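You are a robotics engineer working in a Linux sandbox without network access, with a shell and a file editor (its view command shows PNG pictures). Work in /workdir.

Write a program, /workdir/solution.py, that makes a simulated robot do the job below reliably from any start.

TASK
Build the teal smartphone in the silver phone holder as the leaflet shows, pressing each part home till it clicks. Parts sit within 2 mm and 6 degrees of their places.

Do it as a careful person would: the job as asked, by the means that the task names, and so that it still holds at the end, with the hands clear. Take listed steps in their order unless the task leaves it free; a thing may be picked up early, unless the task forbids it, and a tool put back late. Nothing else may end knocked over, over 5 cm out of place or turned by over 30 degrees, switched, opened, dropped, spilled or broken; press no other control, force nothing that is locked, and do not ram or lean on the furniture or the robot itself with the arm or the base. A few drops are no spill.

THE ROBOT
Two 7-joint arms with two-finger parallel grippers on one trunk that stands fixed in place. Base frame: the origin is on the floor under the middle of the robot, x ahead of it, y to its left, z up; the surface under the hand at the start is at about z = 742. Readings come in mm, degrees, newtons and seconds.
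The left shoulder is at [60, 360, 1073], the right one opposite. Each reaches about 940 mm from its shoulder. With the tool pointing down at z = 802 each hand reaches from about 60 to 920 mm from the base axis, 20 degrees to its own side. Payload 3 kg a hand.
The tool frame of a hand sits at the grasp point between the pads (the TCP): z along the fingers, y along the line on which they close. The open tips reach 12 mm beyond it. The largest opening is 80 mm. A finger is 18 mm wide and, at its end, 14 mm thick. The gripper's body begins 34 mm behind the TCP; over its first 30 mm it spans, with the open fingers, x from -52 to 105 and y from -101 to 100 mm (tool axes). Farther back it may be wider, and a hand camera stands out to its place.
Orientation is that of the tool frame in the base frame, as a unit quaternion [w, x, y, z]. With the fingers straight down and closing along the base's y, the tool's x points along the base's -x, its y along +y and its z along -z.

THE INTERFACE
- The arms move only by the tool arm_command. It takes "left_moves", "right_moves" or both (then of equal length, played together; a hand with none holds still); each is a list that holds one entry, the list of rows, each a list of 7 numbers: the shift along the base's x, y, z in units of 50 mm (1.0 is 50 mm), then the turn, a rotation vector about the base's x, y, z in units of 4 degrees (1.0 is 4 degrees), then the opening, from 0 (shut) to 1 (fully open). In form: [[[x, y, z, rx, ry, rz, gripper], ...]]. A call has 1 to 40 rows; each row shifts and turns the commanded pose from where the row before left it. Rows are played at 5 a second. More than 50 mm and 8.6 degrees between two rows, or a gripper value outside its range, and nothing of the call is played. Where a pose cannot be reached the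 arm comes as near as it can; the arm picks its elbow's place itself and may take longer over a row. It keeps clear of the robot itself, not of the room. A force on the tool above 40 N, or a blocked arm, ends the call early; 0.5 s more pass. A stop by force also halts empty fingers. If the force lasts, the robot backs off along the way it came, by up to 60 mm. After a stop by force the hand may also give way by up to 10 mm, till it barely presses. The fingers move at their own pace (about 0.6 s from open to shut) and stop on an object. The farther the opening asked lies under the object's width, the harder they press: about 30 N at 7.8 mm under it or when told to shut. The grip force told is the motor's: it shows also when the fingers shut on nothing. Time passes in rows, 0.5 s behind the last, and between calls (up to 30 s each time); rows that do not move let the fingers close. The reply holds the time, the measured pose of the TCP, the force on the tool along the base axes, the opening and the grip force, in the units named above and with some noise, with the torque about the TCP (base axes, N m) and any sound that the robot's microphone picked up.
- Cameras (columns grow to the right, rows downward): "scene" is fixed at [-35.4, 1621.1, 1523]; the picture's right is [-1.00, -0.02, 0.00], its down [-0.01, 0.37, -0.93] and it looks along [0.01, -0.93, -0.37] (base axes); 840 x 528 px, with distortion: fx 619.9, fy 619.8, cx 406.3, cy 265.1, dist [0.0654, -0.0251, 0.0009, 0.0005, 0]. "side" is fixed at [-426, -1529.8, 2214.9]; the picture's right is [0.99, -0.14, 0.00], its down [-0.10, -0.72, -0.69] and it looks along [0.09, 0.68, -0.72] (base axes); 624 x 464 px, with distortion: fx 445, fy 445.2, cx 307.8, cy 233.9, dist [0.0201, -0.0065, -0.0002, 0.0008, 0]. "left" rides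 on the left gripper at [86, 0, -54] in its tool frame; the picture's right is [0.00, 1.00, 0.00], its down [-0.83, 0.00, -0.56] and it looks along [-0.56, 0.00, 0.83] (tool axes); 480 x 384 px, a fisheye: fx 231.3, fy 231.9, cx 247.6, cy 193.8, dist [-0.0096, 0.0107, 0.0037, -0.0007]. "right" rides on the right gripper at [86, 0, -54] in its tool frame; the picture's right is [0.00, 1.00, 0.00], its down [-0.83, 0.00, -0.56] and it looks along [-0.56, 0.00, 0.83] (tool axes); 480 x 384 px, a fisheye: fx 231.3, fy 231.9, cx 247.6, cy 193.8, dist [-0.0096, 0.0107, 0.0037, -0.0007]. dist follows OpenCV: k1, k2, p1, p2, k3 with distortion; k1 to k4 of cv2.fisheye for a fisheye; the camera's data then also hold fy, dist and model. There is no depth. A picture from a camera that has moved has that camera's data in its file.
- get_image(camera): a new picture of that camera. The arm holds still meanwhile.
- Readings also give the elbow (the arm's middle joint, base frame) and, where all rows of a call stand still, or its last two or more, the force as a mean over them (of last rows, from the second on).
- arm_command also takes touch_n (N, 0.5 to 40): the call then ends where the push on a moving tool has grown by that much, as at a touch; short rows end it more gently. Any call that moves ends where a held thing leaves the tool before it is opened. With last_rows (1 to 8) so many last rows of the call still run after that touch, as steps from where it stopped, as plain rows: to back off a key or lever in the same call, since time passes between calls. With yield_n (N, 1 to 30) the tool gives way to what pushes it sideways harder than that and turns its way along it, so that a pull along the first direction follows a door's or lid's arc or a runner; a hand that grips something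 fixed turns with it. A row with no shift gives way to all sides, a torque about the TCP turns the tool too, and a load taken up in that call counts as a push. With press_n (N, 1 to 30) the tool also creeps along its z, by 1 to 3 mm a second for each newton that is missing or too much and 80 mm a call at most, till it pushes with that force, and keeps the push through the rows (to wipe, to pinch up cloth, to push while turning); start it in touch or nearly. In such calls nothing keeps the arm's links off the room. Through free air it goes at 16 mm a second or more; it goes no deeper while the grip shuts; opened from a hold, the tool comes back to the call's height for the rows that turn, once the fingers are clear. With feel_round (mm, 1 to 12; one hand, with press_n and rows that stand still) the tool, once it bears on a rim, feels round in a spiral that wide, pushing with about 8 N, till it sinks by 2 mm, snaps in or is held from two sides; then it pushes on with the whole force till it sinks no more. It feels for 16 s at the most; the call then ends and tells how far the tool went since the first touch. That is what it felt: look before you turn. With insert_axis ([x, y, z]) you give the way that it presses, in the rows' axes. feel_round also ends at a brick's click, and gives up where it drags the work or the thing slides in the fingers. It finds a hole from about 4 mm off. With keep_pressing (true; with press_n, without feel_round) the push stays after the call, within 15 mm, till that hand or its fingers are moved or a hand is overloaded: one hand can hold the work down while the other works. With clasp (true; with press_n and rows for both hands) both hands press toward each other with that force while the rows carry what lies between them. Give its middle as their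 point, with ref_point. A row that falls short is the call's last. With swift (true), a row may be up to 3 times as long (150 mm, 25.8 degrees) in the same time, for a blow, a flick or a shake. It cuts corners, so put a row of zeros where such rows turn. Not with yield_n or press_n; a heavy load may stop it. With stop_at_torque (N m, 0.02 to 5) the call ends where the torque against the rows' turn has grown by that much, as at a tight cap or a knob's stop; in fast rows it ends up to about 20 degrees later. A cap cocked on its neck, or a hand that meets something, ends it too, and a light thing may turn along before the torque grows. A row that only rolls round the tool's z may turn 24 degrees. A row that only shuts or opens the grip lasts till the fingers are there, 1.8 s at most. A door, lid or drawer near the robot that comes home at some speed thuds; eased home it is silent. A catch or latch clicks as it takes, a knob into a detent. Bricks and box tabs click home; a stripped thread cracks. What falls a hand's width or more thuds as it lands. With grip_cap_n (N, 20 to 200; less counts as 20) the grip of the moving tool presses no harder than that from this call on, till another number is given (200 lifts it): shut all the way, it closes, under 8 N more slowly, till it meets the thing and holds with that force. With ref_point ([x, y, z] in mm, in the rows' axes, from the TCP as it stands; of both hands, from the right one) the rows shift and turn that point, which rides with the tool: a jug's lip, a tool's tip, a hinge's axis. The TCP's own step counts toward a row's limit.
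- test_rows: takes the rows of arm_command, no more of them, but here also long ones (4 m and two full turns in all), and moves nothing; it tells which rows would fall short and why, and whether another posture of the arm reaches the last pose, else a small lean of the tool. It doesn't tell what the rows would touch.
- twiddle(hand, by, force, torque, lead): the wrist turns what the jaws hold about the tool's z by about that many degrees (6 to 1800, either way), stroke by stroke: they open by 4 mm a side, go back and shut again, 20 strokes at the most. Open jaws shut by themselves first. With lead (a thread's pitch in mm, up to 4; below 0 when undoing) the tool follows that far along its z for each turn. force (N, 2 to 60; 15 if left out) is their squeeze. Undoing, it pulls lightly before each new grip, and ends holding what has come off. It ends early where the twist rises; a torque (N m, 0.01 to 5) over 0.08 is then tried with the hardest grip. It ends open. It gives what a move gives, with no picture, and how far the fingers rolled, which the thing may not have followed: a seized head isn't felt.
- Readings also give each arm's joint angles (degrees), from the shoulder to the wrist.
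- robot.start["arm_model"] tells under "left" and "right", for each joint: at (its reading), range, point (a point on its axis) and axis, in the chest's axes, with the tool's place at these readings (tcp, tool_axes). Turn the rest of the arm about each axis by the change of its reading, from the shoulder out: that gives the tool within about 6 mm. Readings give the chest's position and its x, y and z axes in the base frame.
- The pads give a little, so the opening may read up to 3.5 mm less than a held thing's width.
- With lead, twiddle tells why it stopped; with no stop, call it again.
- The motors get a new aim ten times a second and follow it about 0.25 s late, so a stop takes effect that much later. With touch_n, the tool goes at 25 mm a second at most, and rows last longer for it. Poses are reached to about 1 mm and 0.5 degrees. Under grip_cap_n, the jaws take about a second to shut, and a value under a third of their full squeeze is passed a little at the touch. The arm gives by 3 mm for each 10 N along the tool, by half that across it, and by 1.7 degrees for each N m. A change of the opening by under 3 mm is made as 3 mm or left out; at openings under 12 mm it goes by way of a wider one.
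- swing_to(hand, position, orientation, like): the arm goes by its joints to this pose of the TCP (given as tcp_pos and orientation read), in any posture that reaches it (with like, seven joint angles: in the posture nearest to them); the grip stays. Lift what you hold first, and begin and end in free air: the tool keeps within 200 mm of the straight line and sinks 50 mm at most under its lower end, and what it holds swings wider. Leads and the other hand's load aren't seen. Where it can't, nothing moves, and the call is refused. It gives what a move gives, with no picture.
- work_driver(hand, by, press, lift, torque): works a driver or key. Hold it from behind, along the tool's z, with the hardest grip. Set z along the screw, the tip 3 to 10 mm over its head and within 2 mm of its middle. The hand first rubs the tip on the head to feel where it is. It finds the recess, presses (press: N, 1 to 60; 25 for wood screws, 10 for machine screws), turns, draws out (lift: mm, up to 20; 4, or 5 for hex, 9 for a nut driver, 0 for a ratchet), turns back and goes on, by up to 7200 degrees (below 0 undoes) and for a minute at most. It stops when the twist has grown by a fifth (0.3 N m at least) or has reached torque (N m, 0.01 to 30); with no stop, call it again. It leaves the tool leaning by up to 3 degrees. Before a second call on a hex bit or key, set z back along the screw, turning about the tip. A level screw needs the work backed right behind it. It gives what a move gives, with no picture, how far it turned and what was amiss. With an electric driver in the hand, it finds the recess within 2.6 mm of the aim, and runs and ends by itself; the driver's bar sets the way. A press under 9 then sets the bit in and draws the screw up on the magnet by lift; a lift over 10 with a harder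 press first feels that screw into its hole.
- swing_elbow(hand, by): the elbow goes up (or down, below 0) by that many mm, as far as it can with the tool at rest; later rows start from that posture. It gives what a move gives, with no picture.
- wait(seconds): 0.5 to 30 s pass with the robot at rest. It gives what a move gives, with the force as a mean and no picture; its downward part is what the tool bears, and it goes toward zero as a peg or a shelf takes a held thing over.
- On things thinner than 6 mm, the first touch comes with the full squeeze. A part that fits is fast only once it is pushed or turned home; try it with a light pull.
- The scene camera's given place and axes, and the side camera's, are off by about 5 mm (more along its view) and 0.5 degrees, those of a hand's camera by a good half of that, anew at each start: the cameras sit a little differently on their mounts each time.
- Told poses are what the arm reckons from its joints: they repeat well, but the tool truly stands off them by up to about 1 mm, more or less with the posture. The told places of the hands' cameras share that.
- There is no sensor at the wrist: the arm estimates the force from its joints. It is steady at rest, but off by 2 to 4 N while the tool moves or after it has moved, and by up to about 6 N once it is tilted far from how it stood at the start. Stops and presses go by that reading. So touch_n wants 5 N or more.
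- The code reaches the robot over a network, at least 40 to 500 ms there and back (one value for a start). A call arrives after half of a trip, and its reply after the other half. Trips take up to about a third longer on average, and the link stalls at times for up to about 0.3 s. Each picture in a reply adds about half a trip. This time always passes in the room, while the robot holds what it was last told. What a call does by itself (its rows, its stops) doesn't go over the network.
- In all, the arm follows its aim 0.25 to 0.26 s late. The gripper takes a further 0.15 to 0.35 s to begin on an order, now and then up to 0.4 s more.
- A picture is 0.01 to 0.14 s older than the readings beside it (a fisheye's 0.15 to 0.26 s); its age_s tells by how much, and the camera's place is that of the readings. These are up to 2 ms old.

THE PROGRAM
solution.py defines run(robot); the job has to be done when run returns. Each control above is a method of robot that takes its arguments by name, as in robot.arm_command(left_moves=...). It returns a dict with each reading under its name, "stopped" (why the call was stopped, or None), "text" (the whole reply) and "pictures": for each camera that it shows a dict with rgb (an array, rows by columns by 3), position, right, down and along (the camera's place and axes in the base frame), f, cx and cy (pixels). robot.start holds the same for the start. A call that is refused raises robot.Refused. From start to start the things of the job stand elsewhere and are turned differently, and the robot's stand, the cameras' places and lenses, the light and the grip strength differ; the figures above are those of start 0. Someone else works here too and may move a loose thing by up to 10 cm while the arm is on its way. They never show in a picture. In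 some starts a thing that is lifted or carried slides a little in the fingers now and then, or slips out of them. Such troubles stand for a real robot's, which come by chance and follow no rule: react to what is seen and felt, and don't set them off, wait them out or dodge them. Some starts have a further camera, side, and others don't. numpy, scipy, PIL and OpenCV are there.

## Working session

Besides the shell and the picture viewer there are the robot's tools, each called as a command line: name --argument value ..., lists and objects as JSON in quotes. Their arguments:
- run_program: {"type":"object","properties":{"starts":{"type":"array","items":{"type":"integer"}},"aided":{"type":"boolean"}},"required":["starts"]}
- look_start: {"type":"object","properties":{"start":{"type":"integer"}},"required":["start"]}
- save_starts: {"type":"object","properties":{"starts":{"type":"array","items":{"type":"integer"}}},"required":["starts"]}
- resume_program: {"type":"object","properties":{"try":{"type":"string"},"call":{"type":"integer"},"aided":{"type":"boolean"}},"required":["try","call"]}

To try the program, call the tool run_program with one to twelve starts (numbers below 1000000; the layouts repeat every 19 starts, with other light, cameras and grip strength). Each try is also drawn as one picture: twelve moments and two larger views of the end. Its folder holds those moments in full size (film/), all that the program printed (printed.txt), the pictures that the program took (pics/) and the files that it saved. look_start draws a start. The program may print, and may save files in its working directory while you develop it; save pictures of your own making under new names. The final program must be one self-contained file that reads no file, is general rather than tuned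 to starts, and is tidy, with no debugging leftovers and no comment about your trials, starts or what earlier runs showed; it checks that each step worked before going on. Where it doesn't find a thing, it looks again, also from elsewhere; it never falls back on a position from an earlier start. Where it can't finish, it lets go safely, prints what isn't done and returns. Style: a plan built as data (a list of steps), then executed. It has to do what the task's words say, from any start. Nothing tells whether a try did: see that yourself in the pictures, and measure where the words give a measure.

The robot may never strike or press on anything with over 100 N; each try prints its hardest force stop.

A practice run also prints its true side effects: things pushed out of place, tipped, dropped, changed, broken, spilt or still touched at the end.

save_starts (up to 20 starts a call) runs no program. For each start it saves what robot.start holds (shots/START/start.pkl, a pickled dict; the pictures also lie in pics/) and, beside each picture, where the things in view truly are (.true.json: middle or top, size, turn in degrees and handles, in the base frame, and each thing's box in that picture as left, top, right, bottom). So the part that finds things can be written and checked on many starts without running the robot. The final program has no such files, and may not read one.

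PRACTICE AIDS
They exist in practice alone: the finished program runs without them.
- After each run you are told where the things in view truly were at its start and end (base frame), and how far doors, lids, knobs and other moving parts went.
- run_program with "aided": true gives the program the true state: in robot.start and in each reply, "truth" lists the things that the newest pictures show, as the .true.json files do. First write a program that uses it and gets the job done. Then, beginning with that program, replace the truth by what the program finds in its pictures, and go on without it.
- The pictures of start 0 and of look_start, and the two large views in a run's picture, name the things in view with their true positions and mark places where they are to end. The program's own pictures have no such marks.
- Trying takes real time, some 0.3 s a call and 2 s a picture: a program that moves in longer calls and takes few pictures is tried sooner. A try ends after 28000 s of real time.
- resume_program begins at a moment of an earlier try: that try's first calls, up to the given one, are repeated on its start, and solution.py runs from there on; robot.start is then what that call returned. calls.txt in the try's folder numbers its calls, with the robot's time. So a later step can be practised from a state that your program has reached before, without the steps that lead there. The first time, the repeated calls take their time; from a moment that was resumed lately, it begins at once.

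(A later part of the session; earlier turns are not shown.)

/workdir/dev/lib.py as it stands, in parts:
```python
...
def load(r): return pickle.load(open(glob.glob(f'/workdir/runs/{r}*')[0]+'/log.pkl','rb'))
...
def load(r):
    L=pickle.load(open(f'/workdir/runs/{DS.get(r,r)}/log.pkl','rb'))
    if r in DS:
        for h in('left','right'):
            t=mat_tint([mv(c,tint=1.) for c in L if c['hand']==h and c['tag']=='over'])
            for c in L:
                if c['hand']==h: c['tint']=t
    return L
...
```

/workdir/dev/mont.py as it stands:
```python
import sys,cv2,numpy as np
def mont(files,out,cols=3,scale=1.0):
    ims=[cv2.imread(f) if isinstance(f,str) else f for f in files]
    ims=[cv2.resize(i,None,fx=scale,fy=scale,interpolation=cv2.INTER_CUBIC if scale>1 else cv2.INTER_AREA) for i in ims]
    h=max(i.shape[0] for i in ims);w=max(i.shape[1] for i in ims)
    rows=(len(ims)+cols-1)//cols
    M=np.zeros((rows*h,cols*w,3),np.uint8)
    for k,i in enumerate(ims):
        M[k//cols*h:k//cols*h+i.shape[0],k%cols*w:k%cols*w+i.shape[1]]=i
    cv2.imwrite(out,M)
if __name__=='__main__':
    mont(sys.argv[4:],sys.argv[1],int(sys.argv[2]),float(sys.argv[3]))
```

```bash
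cd /workdir; ls runs | tail -30; sed -n '/== fingerprint/,$p' runs/031_start26/events.txt | cut -c1-260 | head -70; cat dev/evs.sh; cat dev/t30.py; cat dev/t23.py
```

```text
023_start1
024_start1
025_start10
025_start4
025_start5
025_start7
026_start4
027_start4
028_start0
028_start1
028_start13
028_start16
028_start18
028_start3
028_start4
028_start5
029_start5
030_start5
031_start21
031_start24
031_start25
031_start26
031_start27
031_start28
031_start29
031_start30
031_start31
031_start33
031_start34
031_start36
135 == fingerprint reader t 1749.8 real 1721 n 869
137   measure left finger > fingerprint reader True [-0.67, 1.56, 0.0] [403.6, -239.1, 742.0, 16.1, 0.0] 
137   pick fingerprint reader cost 0.3 hold [0.0, 0.0, 1.3, -120.0, 0.0] seatyaw 45 15 23.0
137    sink 3.9/1 2.8/0 2.0/1 0.8/1 -0.6/1 xy [ 0.2 -0.2] F [ 0. -0.]
137   held w 13.7 18.4
138   ! move the left hand was stopped: stopped in row 11 (left hand): the held thing left the tool; the commanded pose is  ([496.8, -103.1, 787.6, -65.9, 0.1], 11.0, 11.0, 1.3) 
138   ! in lay
138   empty 11.0 0.2
142   gather [('finger', 438.0, -129.0, 1.38)]
144   measure right finger > fingerprint reader True [0.11, 1.26, 0.0] [438.1, -129.0, 742.0, -51.2, 0.0] ([437.0, -129.0], 742.0, 51.0, 180)
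144   pick fingerprint reader cost 0.0 hold [0.0, 0.0, 1.3, 135.0, 0.0] seatyaw 135 15 23.0
144    sink 3.5/-1 2.6/-1 1.4/-0 0.6/2 -0.5/2 xy [-0.  -0.1] F [-1.  0.]
144   held w 13.5 16.8
146    phone [-0.3   0.67  0.51] [-0.16  0.47 -0.23]
146    sink 4.5/-2 3.4/1 1.9/0 0.5/0 0.1/0 xy [ 0.5 -0.1] F [ 0. -0.]
148    phone [ 0.09 -0.31 -0.14] [-0.16  0.33 -0.1 ]
148   measure right finger > fingerprint reader True [-0.5, 1.63, -0.01] ('SEAT', [-0.2, 0.1, -0.1, -35.7, 0.1], 'off 0.25') ([546.0, -29.0], 770.0, 12.0, 180)
148   press [0.0, -0.0, 3.7, 180.0, 0.0] 0
148    sink 3.2/0 3.0/4 2.9/8 2.9/13 2.8/17 2.7/21 2.7/25 2.6/29 2.5/32 xy [0.4 0.2] F [-2. -4.]
150    phone [0.15 0.04 0.06] [-0.14  0.31  0.11]
150   measure right finger > fingerprint reader True [-0.01, 1.59, -0.04] ('SEAT', [0.2, -0.7, -0.1, -59.4, 0.1], 'off 0.77') ([545.0, -30.0], 770.0, 12.0, 180)
150   pick fingerprint reader cost 5.3 hold [2.8, -1.6, 1.3, 150.0, 0.0] seatyaw 150 15 23.0
150    sink 4.0/-0 2.1/-1 1.0/-0 0.3/-0 -0.2/0 xy [ 0.4 -0.3] F [-0.  0.]
150   held w 13.7 15.2
152    phone [-0.18 -0.21 -0.08] [-0.12  0.72 -0.14]
152    sink 3.6/-0 2.2/-1 1.5/-0 0.5/0 -0.6/-0 xy [ 0.2 -0.7] F [2. 2.]
154    phone [ 0.07  0.15 -0.02] [-0.22  0.56 -0.03]
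154   measure right finger > fingerprint reader True [-0.04, 1.64, -0.02] ('SEAT', [-0.3, -0.1, -0.2, -26.2, 0.2], 'off 0.33') ([546.0, -29.0], 770.0, 70.0, 180)
154   press [-0.0, 0.0, 3.7, 180.0, 0.0] 0
154    sink 3.0/2 2.9/6 2.8/11 2.7/14 2.7/19 2.6/22 2.5/26 2.5/29 2.4/33 xy [1.  0.2] F [ 2. -2.]
156    phone [-0.08 -0.13  0.06] [-0.18  0.42  0.13]
156   measure right finger > fingerprint reader True [-0.02, 1.49, -0.04] ('SEAT', [0.0, -0.9, 0.0, -77.0, 0.1], 'off 0.87') ([545.0, -30.0], 770.0, 70.0, 180)
156   pick fingerprint reader cost 4.5 hold [0.0, 0.0, 1.3, -60.0, 0.0] seatyaw 135 15 23.0
156    sink 2.9/1 2.0/1 0.7/1 0.2/1 xy [-0.2 -0.1] F [-1.  1.]
156   held w 13.7 18.6
158   slide 1
158    phone [-0.06  0.16 -0.07] [-0.22  0.53 -0.02]
158    sink 4.4/0 3.0/-1 2.1/-2 0.8/-2 -0.2/-2 xy [ 0.2 -0. ] F [-2. -1.]
160    phone [ 0.18 -0.02  0.04] [-0.18  0.48  0.06]
160   measure right finger > fingerprint reader True [-0.04, 1.58, -0.05] ('SEAT', [-0.4, 0.1, 0.2, 165.3, 0.3], 'off 0.39') ([546.0, -29.0], 770.0, -18.0, 175)
160   press [0.0, 0.0, 3.7, 180.0, 0.0] 0
160    sink 2.9/2 2.9/3 2.9/6 2.8/10 2.7/14 2.7/18 2.6/22 2.5/26 2.5/30 xy [1.  0.4] F [ 0. -1.]
162    phone [-0.18 -0.06 -0.09] [-0.18  0.33  0.14]
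162   measure right finger > fingerprint reader True [-0.05, 1.57, -0.04] ('SEAT', [0.2, -0.6, -0.4, 150.4, 0.3], 'off 0.66') ([545.0, -30.0], 770.0, -18.0, 180)
162   pick fingerprint reader cost 4.9 hold [-0.5, 0.9, 1.3, -60.0, 0.0] seatyaw 135 15 23.0
162    sink 3.6/-0 2.8/-1 1.5/-1 0.2/-0 0.3/-1 -0.9/-0 xy [0.7 0.1] F [-1.  0.]
162   ! grasp the fingers did not close on it squarely ([545.2, -29.8, 770.4, 0.8, 0.4], 22.5, 16.6, -7.4) 
164    phone [ 0.09 -0.1   0.15] [-0.19  0.28  0.17]
164   measure right finger > fingerprint reader True [-0.04, 1.55, -0.03] ('SEAT', [0.2, -0.7, -0.2, 109.9, 0.3], 'off 0.72') ([545.0, -30.0], 770.0, -17.0, 180)
164   pick fingerprint reader cost 4.3 hold [-0.3, -0.1, 4.2, 15.0, 16.0] seatyaw False 15 23.0
164    sink 1.2/-0 0.1/-0 xy [0.1 0.1] F [ 0. -0.]
164   empty 11.0 0.0
164   ! grasp the fingers did not close on it squarely ([545.3, -30.1, 773.6, 35.6, 16.6], 23.0, 11.0, -1.4) 
166    phone [ 0.06  0.15 -0.13] [-0.26  0.33  0.09]
166   measure right finger > fingerprint reader True [-0.03, 1.56, -0.02] ('SEAT', [-0.0, 0.2, -0.5, 53.0, 0.3], 'off 0.21') ([546.0, -30.0], 770.0, -15.0, 180)
166   pick fingerprint reader cost 5.0 hold [-0.2, -0.8, 5.4, 75.0, 24.0] seatyaw False 15 23.0
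166    sink -0.7/-0 xy [-0.  -0.6] F [-0.  0.]
166   empty 10.4 0.4
166   ! grasp the fingers did not close on it squarely ([545.6, -30.8, 774.0, 38.2, 24.9], 23.4, 10.4, 1.0) 
168    phone [ 0.24 -0.06 -0.04] [0.21 0.17 0.04]
168   measure right finger > fingerprint reader True [-0.02, 1.63, -0.03] ('SEAT', [-0.1, 0.4, -0.4, 36.6, 0.3], 'off 0.46') ([547.0, -30.0], 770.0, -14.0, 180)
168   pick fingerprint reader cost 4.9 hold [-0.0, -0.3, 4.2, 90.0, 16.0] seatyaw False 15 23.0
168    sink 0.8/-0 -0.2/-0 xy [-0.7 -0.3] F [0. 1.]
168   empty 10.3 0.0
168   ! grasp the fingers did not close on it squarely ([546.7, -30.6, 773.9, 36.6, 16.2], 23.2, 10.3, 6.9) 
170    phone [-0.21 -0.    0.09] [0.33 0.13 0.05]
170   measure right finger > fingerprint reader True [-0.03, 1.66, -0.03] ('SEAT', [0.0, 0.4, -0.3, 11.8, 0.3], 'off 0.36') ([547.0, -30.0], 770.0, -13.0, 180)
170   pick fingerprint reader cost 4.5 hold [-0.3, -0.2, 4.2, -150.0, 16.0] seatyaw False 15 23.0
170    sink 0.7/-0 0.3/-2 0.0/-3 xy [-0.1  0.2] F [-2. -0.]
170   empty 10.8 0.1
grep -vE '^[0-9]+ +(sink|phone|press|datum|held)' $1/events.txt | grep -vE 'measure.*True \[[^]]*\] \[' | cut -c1-${2:-200}
from t23 import *
# t30.py RUN k...: montage of logged pictures; RUN:k picks another run
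r=sys.argv[1]; Ls={}; ims=[]
for a in sys.argv[2:]:
    if ':' in a: r,a=a.split(':')
    k=int(a); L=Ls.setdefault(r,None) or load2(r); Ls[r]=L
    c=L[k]; im=c['rgb'][:,:,::-1].copy()
    ims.append(label(cv2.resize(im[110:320,130:360],None,fx=2,fy=2,interpolation=cv2.INTER_CUBIC),'%s %d %s'%(r,k,c['hand'])))
    print(k,show(c['H']))
while len(ims)%3: ims.append(0*ims[0])
cv2.imwrite('/workdir/v/a.png',np.vstack([np.hstack(ims[i:i+3]) for i in range(0,len(ims),3)]))
from lib import *
def load2(r):
    L=pickle.load(open(f'/workdir/runs/{r}/log.pkl','rb'))
    for c in L: c['rgb']=cv2.imdecode(c['rgb'],1)
    return L
PARTS['battery']=BATTERY
def things(b): return [Thing(HOLDER,b['holder'])]+[Thing(PARTS[n],T) for n,T in b['built']]+[Thing(PARTS[n],T) for n,T,m in b['loose'] if not PARTS[n].small]
if __name__=='__main__':
  for r in sys.argv[1:]:
    L=load2(r); print(r)
    for i,c in enumerate(L):
        if not c['tag'].startswith('check_hold'): continue
        name,hold,landing=c['load']; part=PARTS[name]; out=[]
        for k in (i-1,i):
            d=L[k]; v=mv(d); held=Thing(part,d['H']@inverse(hold))
            bd=[t for t in things(d['bench']) if t.part is not part]
            f=fit([v],[held],(1.5,1.5,FIXED,FIXED,FIXED,FIXED),bd); g=fit([v],[held],(1.5,1.5,1.5,FIXED,FIXED,FIXED),bd)
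            rel=lambda T:(inverse(d['H'])@T)[:3,3]-inverse(hold)[:3,3]
            tr=[t for t in d['truth'] if t['name'].endswith(name)]
            tr=min(tr,key=lambda t:np.hypot(*(t['centre'][:2]-held.pose[:2,3]))) if tr else None
            out+=['fit',rel(f.pose)[:2].round(1),'fz',rel(g.pose).round(1),'tr',tr and rel(pose(*tr['centre'][:2],tr['foot_top_z'][0])).round(1),'|']
        print('%3d %-6s %s tip %.1f'%(i,name[:6],c['hand'][0],hold[2,3]),*out)
```

View /workdir/start0/pics/000_right.png

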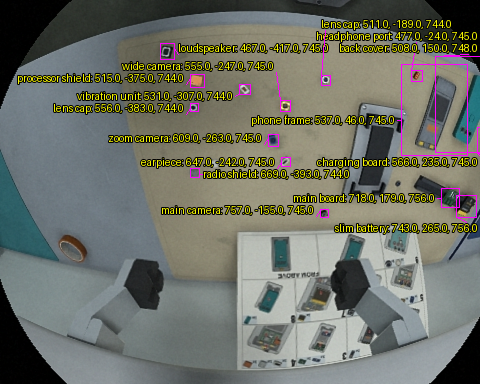

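```bash
cd /workdir/runs; grep -h datum 028*/events.txt 031*/events.txt | awk '{printf "%s:%s ", substr($3,1,1),$4}'; echo; for r in 028_start* 031_start*; do echo "$r $(sed -n '/== back cover/,/== lens/p' $r/events.txt | grep -E 'phone|SEAT' | head -3 | sed -e 's/measure.*SEAT.,//' -e 's/([^)]*)$//' | tr '\n' ' ' | tr -s ' ' | cut -c1-210)"; done; grep -n -B8 -A6 'stopped' 031_start27/events.txt | cut -c1-250
```

```text
l:0.2 r:0.3 l:0.2 r:0.0 l:-0.3 r:-0.4 l:-0.2 r:1.2 l:-0.1 r:-0.1 l:-0.4 r:-0.1 l:-0.3 r:-0.3 l:0.0 r:0.1 l:0.1 r:-0.1 l:0.2 r:-1.0 l:0.0 r:-0.3 l:0.4 r:-0.3 l:-0.2 r:-0.4 l:-0.5 r:-0.3 l:-0.2 r:-0.1 l:0.1 r:0.1 l:-0.3 r:0.9 l:0.0 r:-0.2 l:0.6 r:0.3 
028_start0 129 phone [-0.01 0.37 0.09] [0.01 0.09 0.05] 131 phone [-0.03 0.08 0.05] [ 0.33 -0.48 -0.01] 131 [-0.4, -0.1, 1.6, -0.0, 0.2], 'off 0.46') 
028_start1 123 phone [ 0.28 0.19 -0.01] [0.15 0.15 0.03] 125 phone [-0.8 -0.37 -0.01] [ 0.35 -0.01 0.18] 125 [-0.4, -0.3, 1.9, -0.3, 0.1], 'off 0.54') 
028_start13 117 phone [-0.04 0.42 0.1 ] [-0.24 -0.05 0.04] 119 phone [0.33 0.13 0.13] [ 0.62 -0.18 0.06] 119 [-0.2, -0.8, 1.2, -0.1, 0.1], 'off 0.82') 
028_start16 115 phone [-0.08 -0.04 -0.04] [-0.05 -0.14 -0.24] 117 phone [ 0.4 0.11 -0.18] [-0.16 0.76 -0.37] 117 [0.1, 0.0, 1.6, 0.3, 0.1], 'off 0.26') 
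028_start18 128 phone [ 0.76 0.04 -0. ] [ 0.32 -0.14 0.1 ] 130 phone [-0.2 -0.03 -0.08] [-0.17 -1.03 0.26] 130 [-0.2, 0.2, 1.1, -0.2, 0.5], 'off 0.33') 
028_start3 121 phone [-1.54 2.34 -0.05] [ 0.16 -0.37 0.28] 123 phone [ 1. -2.06 0.27] [ 0.13 -0.42 0.28] 123 [-1.2, -0.0, 1.9, -0.5, 0.2], 'off 1.19') 
028_start4 115 phone [-0.14 1.14 -0.1 ] [ 0.21 -0.13 0.16] 117 phone [ 0.42 -0.58 0.07] [-0.25 -0.41 -0.03] 117 [-0.3, 0.4, 1.5, -0.3, 0.3], 'off 0.53') 
028_start5 123 phone [ 0.75 -0.56 -0.03] [0.44 0.25 0.03] 125 phone [-0.64 0.55 0.06] [0.42 0.87 0.21] 125 [0.5, 0.1, 1.4, -0.0, 0.1], 'off 0.47') 
031_start21 
031_start24 119 phone [0.12 0.2 0.14] [-0.1 0.15 -0.08] 121 phone [-0.18 0.09 -0.04] [-0.22 1.06 -0.28] 121 [0.9, -0.2, 1.5, 0.5, 0.2], 'off 0.95') 
031_start25 155 phone [-0.44 1.36 -0.42] [ 0.37 -0.73 0.42] 157 phone [ 0.51 -1.25 0.41] [-0.71 -0.42 0.35] 157 [-0.5, 3.3, 1.5, 0.0, 0.5], 'off 3.29') 
031_start26 113 phone [0.03 0.97 0.18] [-0.13 -0.18 0.08] 115 phone [ 0.29 -0.56 -0.06] [ 0.06 -1.14 0.21] 115 [-0.8, -0.5, 1.5, -0.5, 0.3], 'off 0.97') 
031_start27 123 phone [ 0.02 0.03 -0.07] [0.03 0.15 0.21] 125 phone [ 0.16 -0.03 0.2 ] [ 0.23 -0.09 0.74] 125 [-1.2, 2.2, 2.4, 1.0, 0.2], 'off 2.56') 
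031_start28 126 phone [0.11 0.49 0.1 ] [-0.18 -0.15 0.1 ] 128 phone [ 0.05 -0.28 0. ] [ 0.25 -0.87 0.23] 128 [-0.5, -0.6, 1.4, -0.2, 0.1], 'off 0.78') 
031_start29 115 phone [-0.49 0.68 0.2 ] [-0.02 0.32 0.25] 117 phone [0.92 0.52 0.2 ] [ 0.46 0.55 -0.13] 117 [-0.2, -1.0, 1.9, 0.1, 0.2], 'off 1.00') 
031_start30 113 phone [-0.32 0.46 0.05] [-0.14 0.05 0.03] 115 phone [0.4 0.02 0.08] [ 0. -0.38 0.09] 115 [-0.6, -0.2, 1.6, -0.2, 0.5], 'off 0.62') 
031_start31 119 phone [0.03 0.36 0.13] [ 0.18 0.19 -0.08] 121 phone [-0. -0.46 -0.27] [ 0.54 -0.43 0.16] 121 [-0.7, -0.5, 2.5, -0.0, 0.2], 'off 0.86') 
031_start33 
031_start34 115 phone [-0.19 -0.24 0.07] [-0.22 0.19 0.01] 117 phone [ 0.72 0.57 -0.05] [-0.26 -0.52 -0.03] 117 [-0.5, -0.5, 1.3, 0.2, 0.2], 'off 0.73') 
031_start36 119 phone [-0.11 0.03 -0. ] [0.05 0.17 0.05] 121 phone [ 0.34 -0.25 0.1 ] [ 0.16 -0.31 -0.05] 121 [-0.3, -0.5, 1.4, -0.2, 0.3], 'off 0.64') 
63-59   press [0.0, -19.2, 6.0, 180.0, 0.0] 24.5
64-59    sink 4.0/4 3.9/5 3.7/9 3.5/13 3.4/17 3.3/21 3.0/25 2.9/28 2.8/30snap xy [0.3 0.2] F [-2. -1.]
65-59 == radio shield t 652.1 real 822 n 290
66-61   measure right radio  > radio shield True [1.53, 1.1, 0.2] [529.5, -86.0, 742.0, 32.1, 0.0] ([529.0, -86.0], 742.0, 32.0, 0)
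67-61   pick radio shield cost 3.0 hold [-1.5, -2.6, 1.3, 60.0, 0.0] seatyaw False 18.3 26.3
68-61    sink 4.4/-1 3.4/-1 1.4/-1 0.2/-1 0.3/-1 -0.8/1 xy [ 0.3 -0.6] F [ 1. -1.]
69-61   held w 12.0 17.0
70-61    sink 8.5/-1 6.9/-1 5.7/-2 4.7/-2 3.8/-2 2.9/-0 2.9/2 2.9/5 2.8/10 xy [0.  0.1] F [-1.  0.]
71:61   ! move the right hand was stopped: stopped in row 2 (right hand): the force on the tool passed its limit at 40 N (the ([520.1, -129.5, 742.2, 116.5, 0.0], 22.1, 6.2, 6.8) 
72-61   ! in put_down
73-63   measure right radio  > radio shield True [1.63, 1.1, 0.0] [519.0, -126.0, 742.0, 26.1, 0.0] ([518.0, -126.0], 742.0, 26.0, 0)
74-63   pick radio shield cost 0.2 hold [-1.0, 0.0, 1.3, 0.0, 0.0] seatyaw 180 14.0 22.0
75-63    sink 4.2/1 3.4/0 1.7/0 0.6/-1 0.8/-1 0.0/-0 xy [0.3 0.7] F [-0.  0.]
76-63   held w 13.2 16.2
77-65    phone [-1.06 -0.08 -0.17] [ 0.36  0.1  -0.05]
```

```bash
cd /workdir/runs; for r in 031_start25 031_start27; do sed -n '/== back cover/,/== lens/p' $r/events.txt | cut -c1-220; done; cat ../dev/lib.py
```

```text
151 == back cover t 1885.7 real 1879 n 855
153   measure left back c > back cover True [0.41, 1.21, 0.0] [474.9, 128.2, 742.4, 37.2, 0.0] ([473.0, 129.0], 742.0, 37.0, 0)
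153   pick back cover cost 0.8 hold [0.0, -4.0, 3.0, -90.0, 0.0] seatyaw -90 60.0 68.0
153    sink 7.7/2 6.2/2 5.1/1 4.4/2 3.0/2 1.9/1 0.3/1 0.3/2 -0.5/1 xy [ 0.1 -0.1] F [-0. -2.]
153   held w 59.3 42.3
155    phone [-0.44  1.36 -0.42] [ 0.37 -0.73  0.42]
155    sink 3.6/-1 1.7/0 1.2/2 1.0/3 0.6/5 xy [ 0.6 -0.2] F [-1. -0.]
157    phone [ 0.51 -1.25  0.41] [-0.71 -0.42  0.35]
157   measure left back c > back cover True [0.0, 1.19, -0.35] ('SEAT', [-0.5, 3.3, 1.5, 0.0, 0.5], 'off 3.29') ([583.0, -180.0], 760.0, -90.0, 1)
157   pick back cover cost 1.6 hold [0.0, -4.0, 3.0, -90.0, 0.0] seatyaw -90 60.0 68.0
157    sink 8.4/1 7.4/1 6.7/-1 5.1/-2 3.9/0 2.6/-0 1.6/0 0.3/1 -0.7/1 xy [-0.1  0.2] F [-1.  1.]
157   held w 59.3 42.0
159    phone [ 0.99 -0.29 -0.  ] [-0.66 -0.28  0.06]
159    sink 3.5/1 2.2/1 1.6/0 0.4/0 0.4/3 -0.1/3 xy [-0.1  0.3] F [ 1. -0.]
161    phone [-0.82  0.02 -0.  ] [-0.11 -1.07  0.18]
161   measure left back c > back cover True [-0.35, 1.29, -0.32] ('SEAT', [-0.5, 0.5, 1.6, -0.2, 0.2], 'off 0.66') ([581.0, -180.0], 760.0, -90.0, 0)
161   press [0.0, -4.0, 10.0, -90.0, 0.0] 0
161    sink 4.6/0 4.5/2 4.4/4 4.3/8 4.2/11 4.1/14 4.0/17 3.9/20 2.9/22snap xy [0.7 0.3] F [-3.  3.]
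161 == lens cap t 2052.5 real 2029 n 949
119 == back cover t 1599.7 real 1512 n 770
121   measure left back c > back cover True [0.38, 1.43, 0.0] [475.9, 282.5, 742.0, 47.2, 0.0] ([474.0, 282.0], 742.0, 47.0, 0)
121   pick back cover cost 0.3 hold [0.0, -4.0, 3.0, -90.0, 0.0] seatyaw -90 60.0 68.0
121    sink 8.7/1 7.6/2 6.1/2 5.1/2 3.8/1 2.5/1 1.5/-0 -0.4/2 xy [ 0.2 -0.4] F [1. 2.]
121   held w 59.0 37.0
123    phone [ 0.02  0.03 -0.07] [0.03 0.15 0.21]
123    sink 3.4/1 2.5/2 1.7/2 1.3/2 1.2/4 0.9/9 xy [ 0.4 -0.5] F [-2.  3.]
125    phone [ 0.16 -0.03  0.2 ] [ 0.23 -0.09  0.74]
125   measure left back c > back cover True [0.0, 0.77, -0.52] ('SEAT', [-1.2, 2.2, 2.4, 1.0, 0.2], 'off 2.56') ([583.0, -28.0], 759.0, -90.0, 2)
125   pick back cover cost 0.4 hold [0.0, -4.0, 3.0, 90.0, 0.0] seatyaw 90 60.0 68.0
125    sink 8.6/-1 7.3/-1 6.5/-1 5.0/0 3.6/-0 2.6/2 1.3/1 0.2/1 xy [0.2 1. ] F [ 1. -3.]
125   held w 59.5 37.2
127    phone [ 0.1   1.34 -0.1 ] [ 0.4  -0.41  0.14]
127    sink 3.7/0 2.7/2 2.3/3 1.9/4 1.8/7 xy [ 0.  -0.3] F [0. 2.]
129    phone [-0.3  -1.35  0.05] [ 0.2  -0.57 -0.03]
129   measure left back c > back cover True [-0.52, 1.26, -0.55] ('SEAT', [-0.7, 0.6, 2.6, -1.5, 0.2], 'off 1.33') ([581.0, -29.0], 762.0, -91.0, 0)
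129   pick back cover cost 0.4 hold [0.0, -4.0, 3.0, 90.0, 0.0] seatyaw 90 60.0 68.0
129    sink 7.1/1 5.6/-0 4.5/1 3.4/1 2.0/2 0.4/-0 0.6/-0 0.3/3 -1.1/2 xy [-0.3  1.3] F [1. 2.]
129   held w 59.0 37.0
131    phone [0.57 1.3  0.28] [ 0.36 -0.63 -0.31]
131    sink 3.8/1 2.3/2 1.1/1 0.3/2 0.3/1 0.2/3 0.2/3 0.2/6 xy [-0.5 -0.3] F [-5.  1.]
133    phone [-0.35 -1.28 -0.22] [ 0.58 -0.44  0.01]
133   measure left back c > back cover True [-0.55, 1.25, -0.48] ('SEAT', [-0.6, 0.2, 1.4, -0.2, 0.2], 'off 0.62') ([581.0, -29.0], 760.0, -90.0, 0)
133   press [0.0, -4.0, 10.0, 90.0, 0.0] 0
133    sink 4.8/2 4.7/3 4.6/5 4.5/9 4.4/12 4.3/15 4.2/20 3.0/22snap xy [-0.1 -0.3] F [-5.  2.]
133 == lens cap t 1816.2 real 1676 n 893
import os; os.environ['OMP_NUM_THREADS']='1'; os.environ['OPENBLAS_NUM_THREADS']='1'
import pickle,time,sys,glob
for f in sorted(glob.glob('/workdir/dev/src/*.py')): exec(compile(open(f).read(),f,'exec'))
cv2.setNumThreads(1)
from mont import mont
np.set_printoptions(suppress=True,linewidth=170)
def told(c):
    U,_,V=np.linalg.svd(np.array([c['right'],c['down'],c['along']]).T); return rigid(U@V,c['position'])
def mkv(c,X=np.eye(4),tint=1.):
    H=rigid(c['tcp'][1]@np.diag([-1.,1,-1]),c['tcp'][0])@pose(z=-12.5)
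    return View(c,H,c['w'],X,tint)
def overlay(v,things,z=4,margin=12,backdrop=()):
    px=v.project(np.concatenate([t.points() for t in things])); lo=np.maximum(px.min(0).astype(int)-margin,0); hi=np.minimum(px.max(0).astype(int)+margin,(480,384))
    im=v.rgb[lo[1]:hi[1],lo[0]:hi[0]].copy(); im[~v.clear[lo[1]:hi[1],lo[0]:hi[0]]]*=.6
    im=cv2.resize(im,None,fx=z,fy=z,interpolation=cv2.INTER_CUBIC); im=(np.clip(im/255,0,1)**.7*290).clip(0,255).astype(np.uint8)[:,:,::-1].copy()
    cv,_=paint(things,backdrop,np.array(im.shape[1::-1]),lambda p:(v.project(p)-lo+.5)*z-.5,v.camera[:3,3])
    e=(cv!=np.roll(cv,1,0))|(cv!=np.roll(cv,1,1)); im[e]=im[e]*.4+np.array([0,0,255])*.6
    return im
def show(T): return np.r_[T[:3,3],yaw_of(T),tilt_of(T)].round(2)
def label(im,s): cv2.putText(im,s,(3,14),0,.45,(0,255,255),1); return im
def mv(c,X=None,tint=None): return View(c,c['H'],c['w'],c['X'] if X is None else X,c['tint'] if tint is None else tint)
def load(r): return pickle.load(open(glob.glob(f'/workdir/runs/{r}*')[0]+'/log.pkl','rb'))
DS={2:'015_start2',6:'015_start6',**{s:f'016_start{s}' for s in(1,3,5,8,9,11,12,14,15,17)}}
def load(r):
    L=pickle.load(open(f'/workdir/runs/{DS.get(r,r)}/log.pkl','rb'))
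    if r in DS:
        for h in('left','right'):
            t=mat_tint([mv(c,tint=1.) for c in L if c['hand']==h and c['tag']=='over'])
            for c in L:
                if c['hand']==h: c['tint']=t
    return L
PARTS={p.name:p for p in [s.part for s in build_plan()]+[REST,HOLDER]}; PARTS['slim battery']=BATTERY
def tthing(t):
    p=PARTS.get(t['name'])
    return p and Thing(p,pose(*t['centre'][:2],t['foot_top_z'][0],t['yaw']))
HP={2:(680,-180),6:(580,-180),1:(530,-130),3:(530,-80),5:(530,-180),8:(580,-30),9:(680,20),11:(680,-30),12:(580,-80),14:(530,-30),15:(680,-80),17:(630,-80)}
def holder(s): return Thing(HOLDER,pose(HP[s][0]+.4,HP[s][1],742,-90))
```

```bash
cd /workdir; python - <<'E'
import pickle,glob
f=glob.glob('shots/*/start.pkl')[0]; s=pickle.load(open(f,'rb'))
for j in s['arm_model']['left']['joints'] if 'joints' in s['arm_model']['left'] else []: print(j)
print(s['arm_model']['left'] if 'joints' not in s['arm_model']['left'] else '')
E
cat dev/ed.py; sed -n '/== zoom/,$p' runs/031_start33/events.txt | cut -c1-200 | head -30; head -12 runs/031_start28/events.txt | cut -c1-250; grep -n 'get_image' runs/031_start28/calls.txt | sed -n '30,33p'
```

```text
{'at': [20.35, 0.49, 5.59, 131.38, -0.11, 48.14, 25.96], 'range': [[-164.0, 164.0], [-99.0, 99.0], [-164.0, 164.0], [6.0, 174.0], [-164.0, 164.0], [-33.0, 179.0], [-209.0, 119.0]], 'point': [[60.0, 360.0, 0.0], [60.0, 360.0, 0.0], [62.6, 359.1, 316.0], [136.7, 323.0, 315.3], [443.3, 173.7, 120.4], [443.3, 173.7, 120.4], [522.4, 135.1, 13.4]], 'axis': [[0.0, 0.0, -1.0], [0.3477, 0.9376, 0.0], [-0.0081, 0.003, -1.0], [0.4374, 0.8993, -0.0008], [-0.6694, 0.3262, 0.6674], [0.4385, 0.8987, 0.0006], [-0.0002, -0.0006, 1.0]], 'slides': [False, False, False, False, False, False, False], 'tcp': [522.5, 135.2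, -86.6], 'tool_axes': [[-1.0, 0.0008, -0.0002], [0.0008, 1.0, 0.0006], [0.0002, 0.0006, -1.0]]}
def sub(f,a,b):
    f='/workdir/dev/src/'+f if '/' not in f else f; s=open(f).read(); assert s.count(a)==1,(f,a,s.count(a)); open(f,'w').write(s.replace(a,b))
def between(f,a,z,b):
    f='/workdir/dev/src/'+f if '/' not in f else f; s=open(f).read(); i=s.index(a); j=s.index(z,i) if z else len(s); open(f,'w').write(s[:i]+b+s[j:])
83 == zoom camera t 920.8 real 1099 n 466
85   measure left zoom c > zoom camera True [1.8, 0.85, 0.0] [649.4, 52.1, 742.0, 157.1, 0.0] ([649.0, 53.0], 742.0, -22.0, 0)
85   pick zoom camera cost 3.9 hold [-10.3, -6.0, 1.7, -150.0, 8.0] seatyaw False 17.6 25.6
85    sink 10.8/0 10.1/-1 8.7/1 7.4/1 6.0/1 5.0/2 4.1/1 4.2/4 4.2/7 xy [ 0.4 -0.1] F [1. 1.]
85    sink  xy [-0.8 -0.3] F [0. 0.]
85   empty 10.2 0.0
85   ! grasp the fingers did not close on it squarely ([660.7, 53.6, 743.3, 7.1, 7.5], 25.1, 10.2, -10.2) 
87   measure left zoom c > zoom camera False [-0.77, -0.7, 0.0] [647.3, 45.9, 745.0, -117.4, 0.0] ([637.0, 50.0], 742.0, -50.0, 0)
89   measure left zoom c > radio shield True [0.77, 0.59, 0.0] [637.3, 49.0, 742.0, 130.5, 0.0] ([555.0, -45.0], 761.0, 90.0, 0)
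108   seek zoom camera False [([637.0, 50.0], 742.0, -50.0, 0)]
108   seek zoom camera [308.7, 359.7, 742.0, 176.7, 0.0] [([637.0, 50.0], 742.0, -50.0, 0)]
110   measure left zoom c > zoom camera False [-1.29, -2.07, 0.0] [308.1, 359.7, 741.0, 178.5, 0.0] ([637.0, 50.0], 742.0, -50.0, 0)
129   seek zoom camera False [([637.0, 50.0], 742.0, -50.0, 0)]
129   seek zoom camera False [([637.0, 50.0], 742.0, -50.0, 0)]
10 cal left [ 5.1   3.08 -2.23  0.18 -0.12  0.11] [679.3, 19.3, 742.0, -90.1, 0.0] [845.5, -14.0, 742.0, 1.8, 58.0]
10    sink 13.1/-1 12.1/-1 10.1/-1 8.9/-1 8.0/-1 6.9/-0 5.9/-0 5.9/3 5.8/6 xy [-0.1 -0.2] F [-3.  2.]
10 datum left -0.2
16 cal right [-1.7   3.55  2.39 -0.13  0.14  0.  ] [679.4, 19.8, 742.0, -90.1, 0.0] [845.5, -14.0, 742.0, 1.8, 58.0]
16    sink 12.7/0 11.8/1 11.1/-0 9.5/-1 8.2/-0 6.9/-1 5.7/1 5.6/4 5.6/5 xy [0.  0.1] F [ 0. -0.]
16 datum right -0.4
31   seek back cover [584.9, 266.8, 742.0, -115.2, 0.0] [([585.0, 268.0], 742.0, -115.0, 0)]
31   seek phone frame [616.3, 384.7, 742.0, -81.5, 0.0] [([617.0, 386.0], 742.0, -81.0, 0)]
31   seek board rest [762.1, 221.4, 742.0, 76.4, 0.0] []
31   seek main board [762.3, 221.3, 751.9, -103.6, 0.0] [([763.0, 222.0], 753.0, -104.0, 0)]
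31   seek battery [783.2, 308.9, 751.9, -103.4, 0.0] [([784.0, 310.0], 753.0, -104.0, 0)]
31   seek charging board [575.8, 297.0, 751.6, -63.0, 0.0] [([576.0, 298.0], 753.0, -63.0, 0)]
96:96 188.1 s get_image
98:98 191.0 s get_image
100:100 224.6 s get_image
102:102 229.1 s get_image
```

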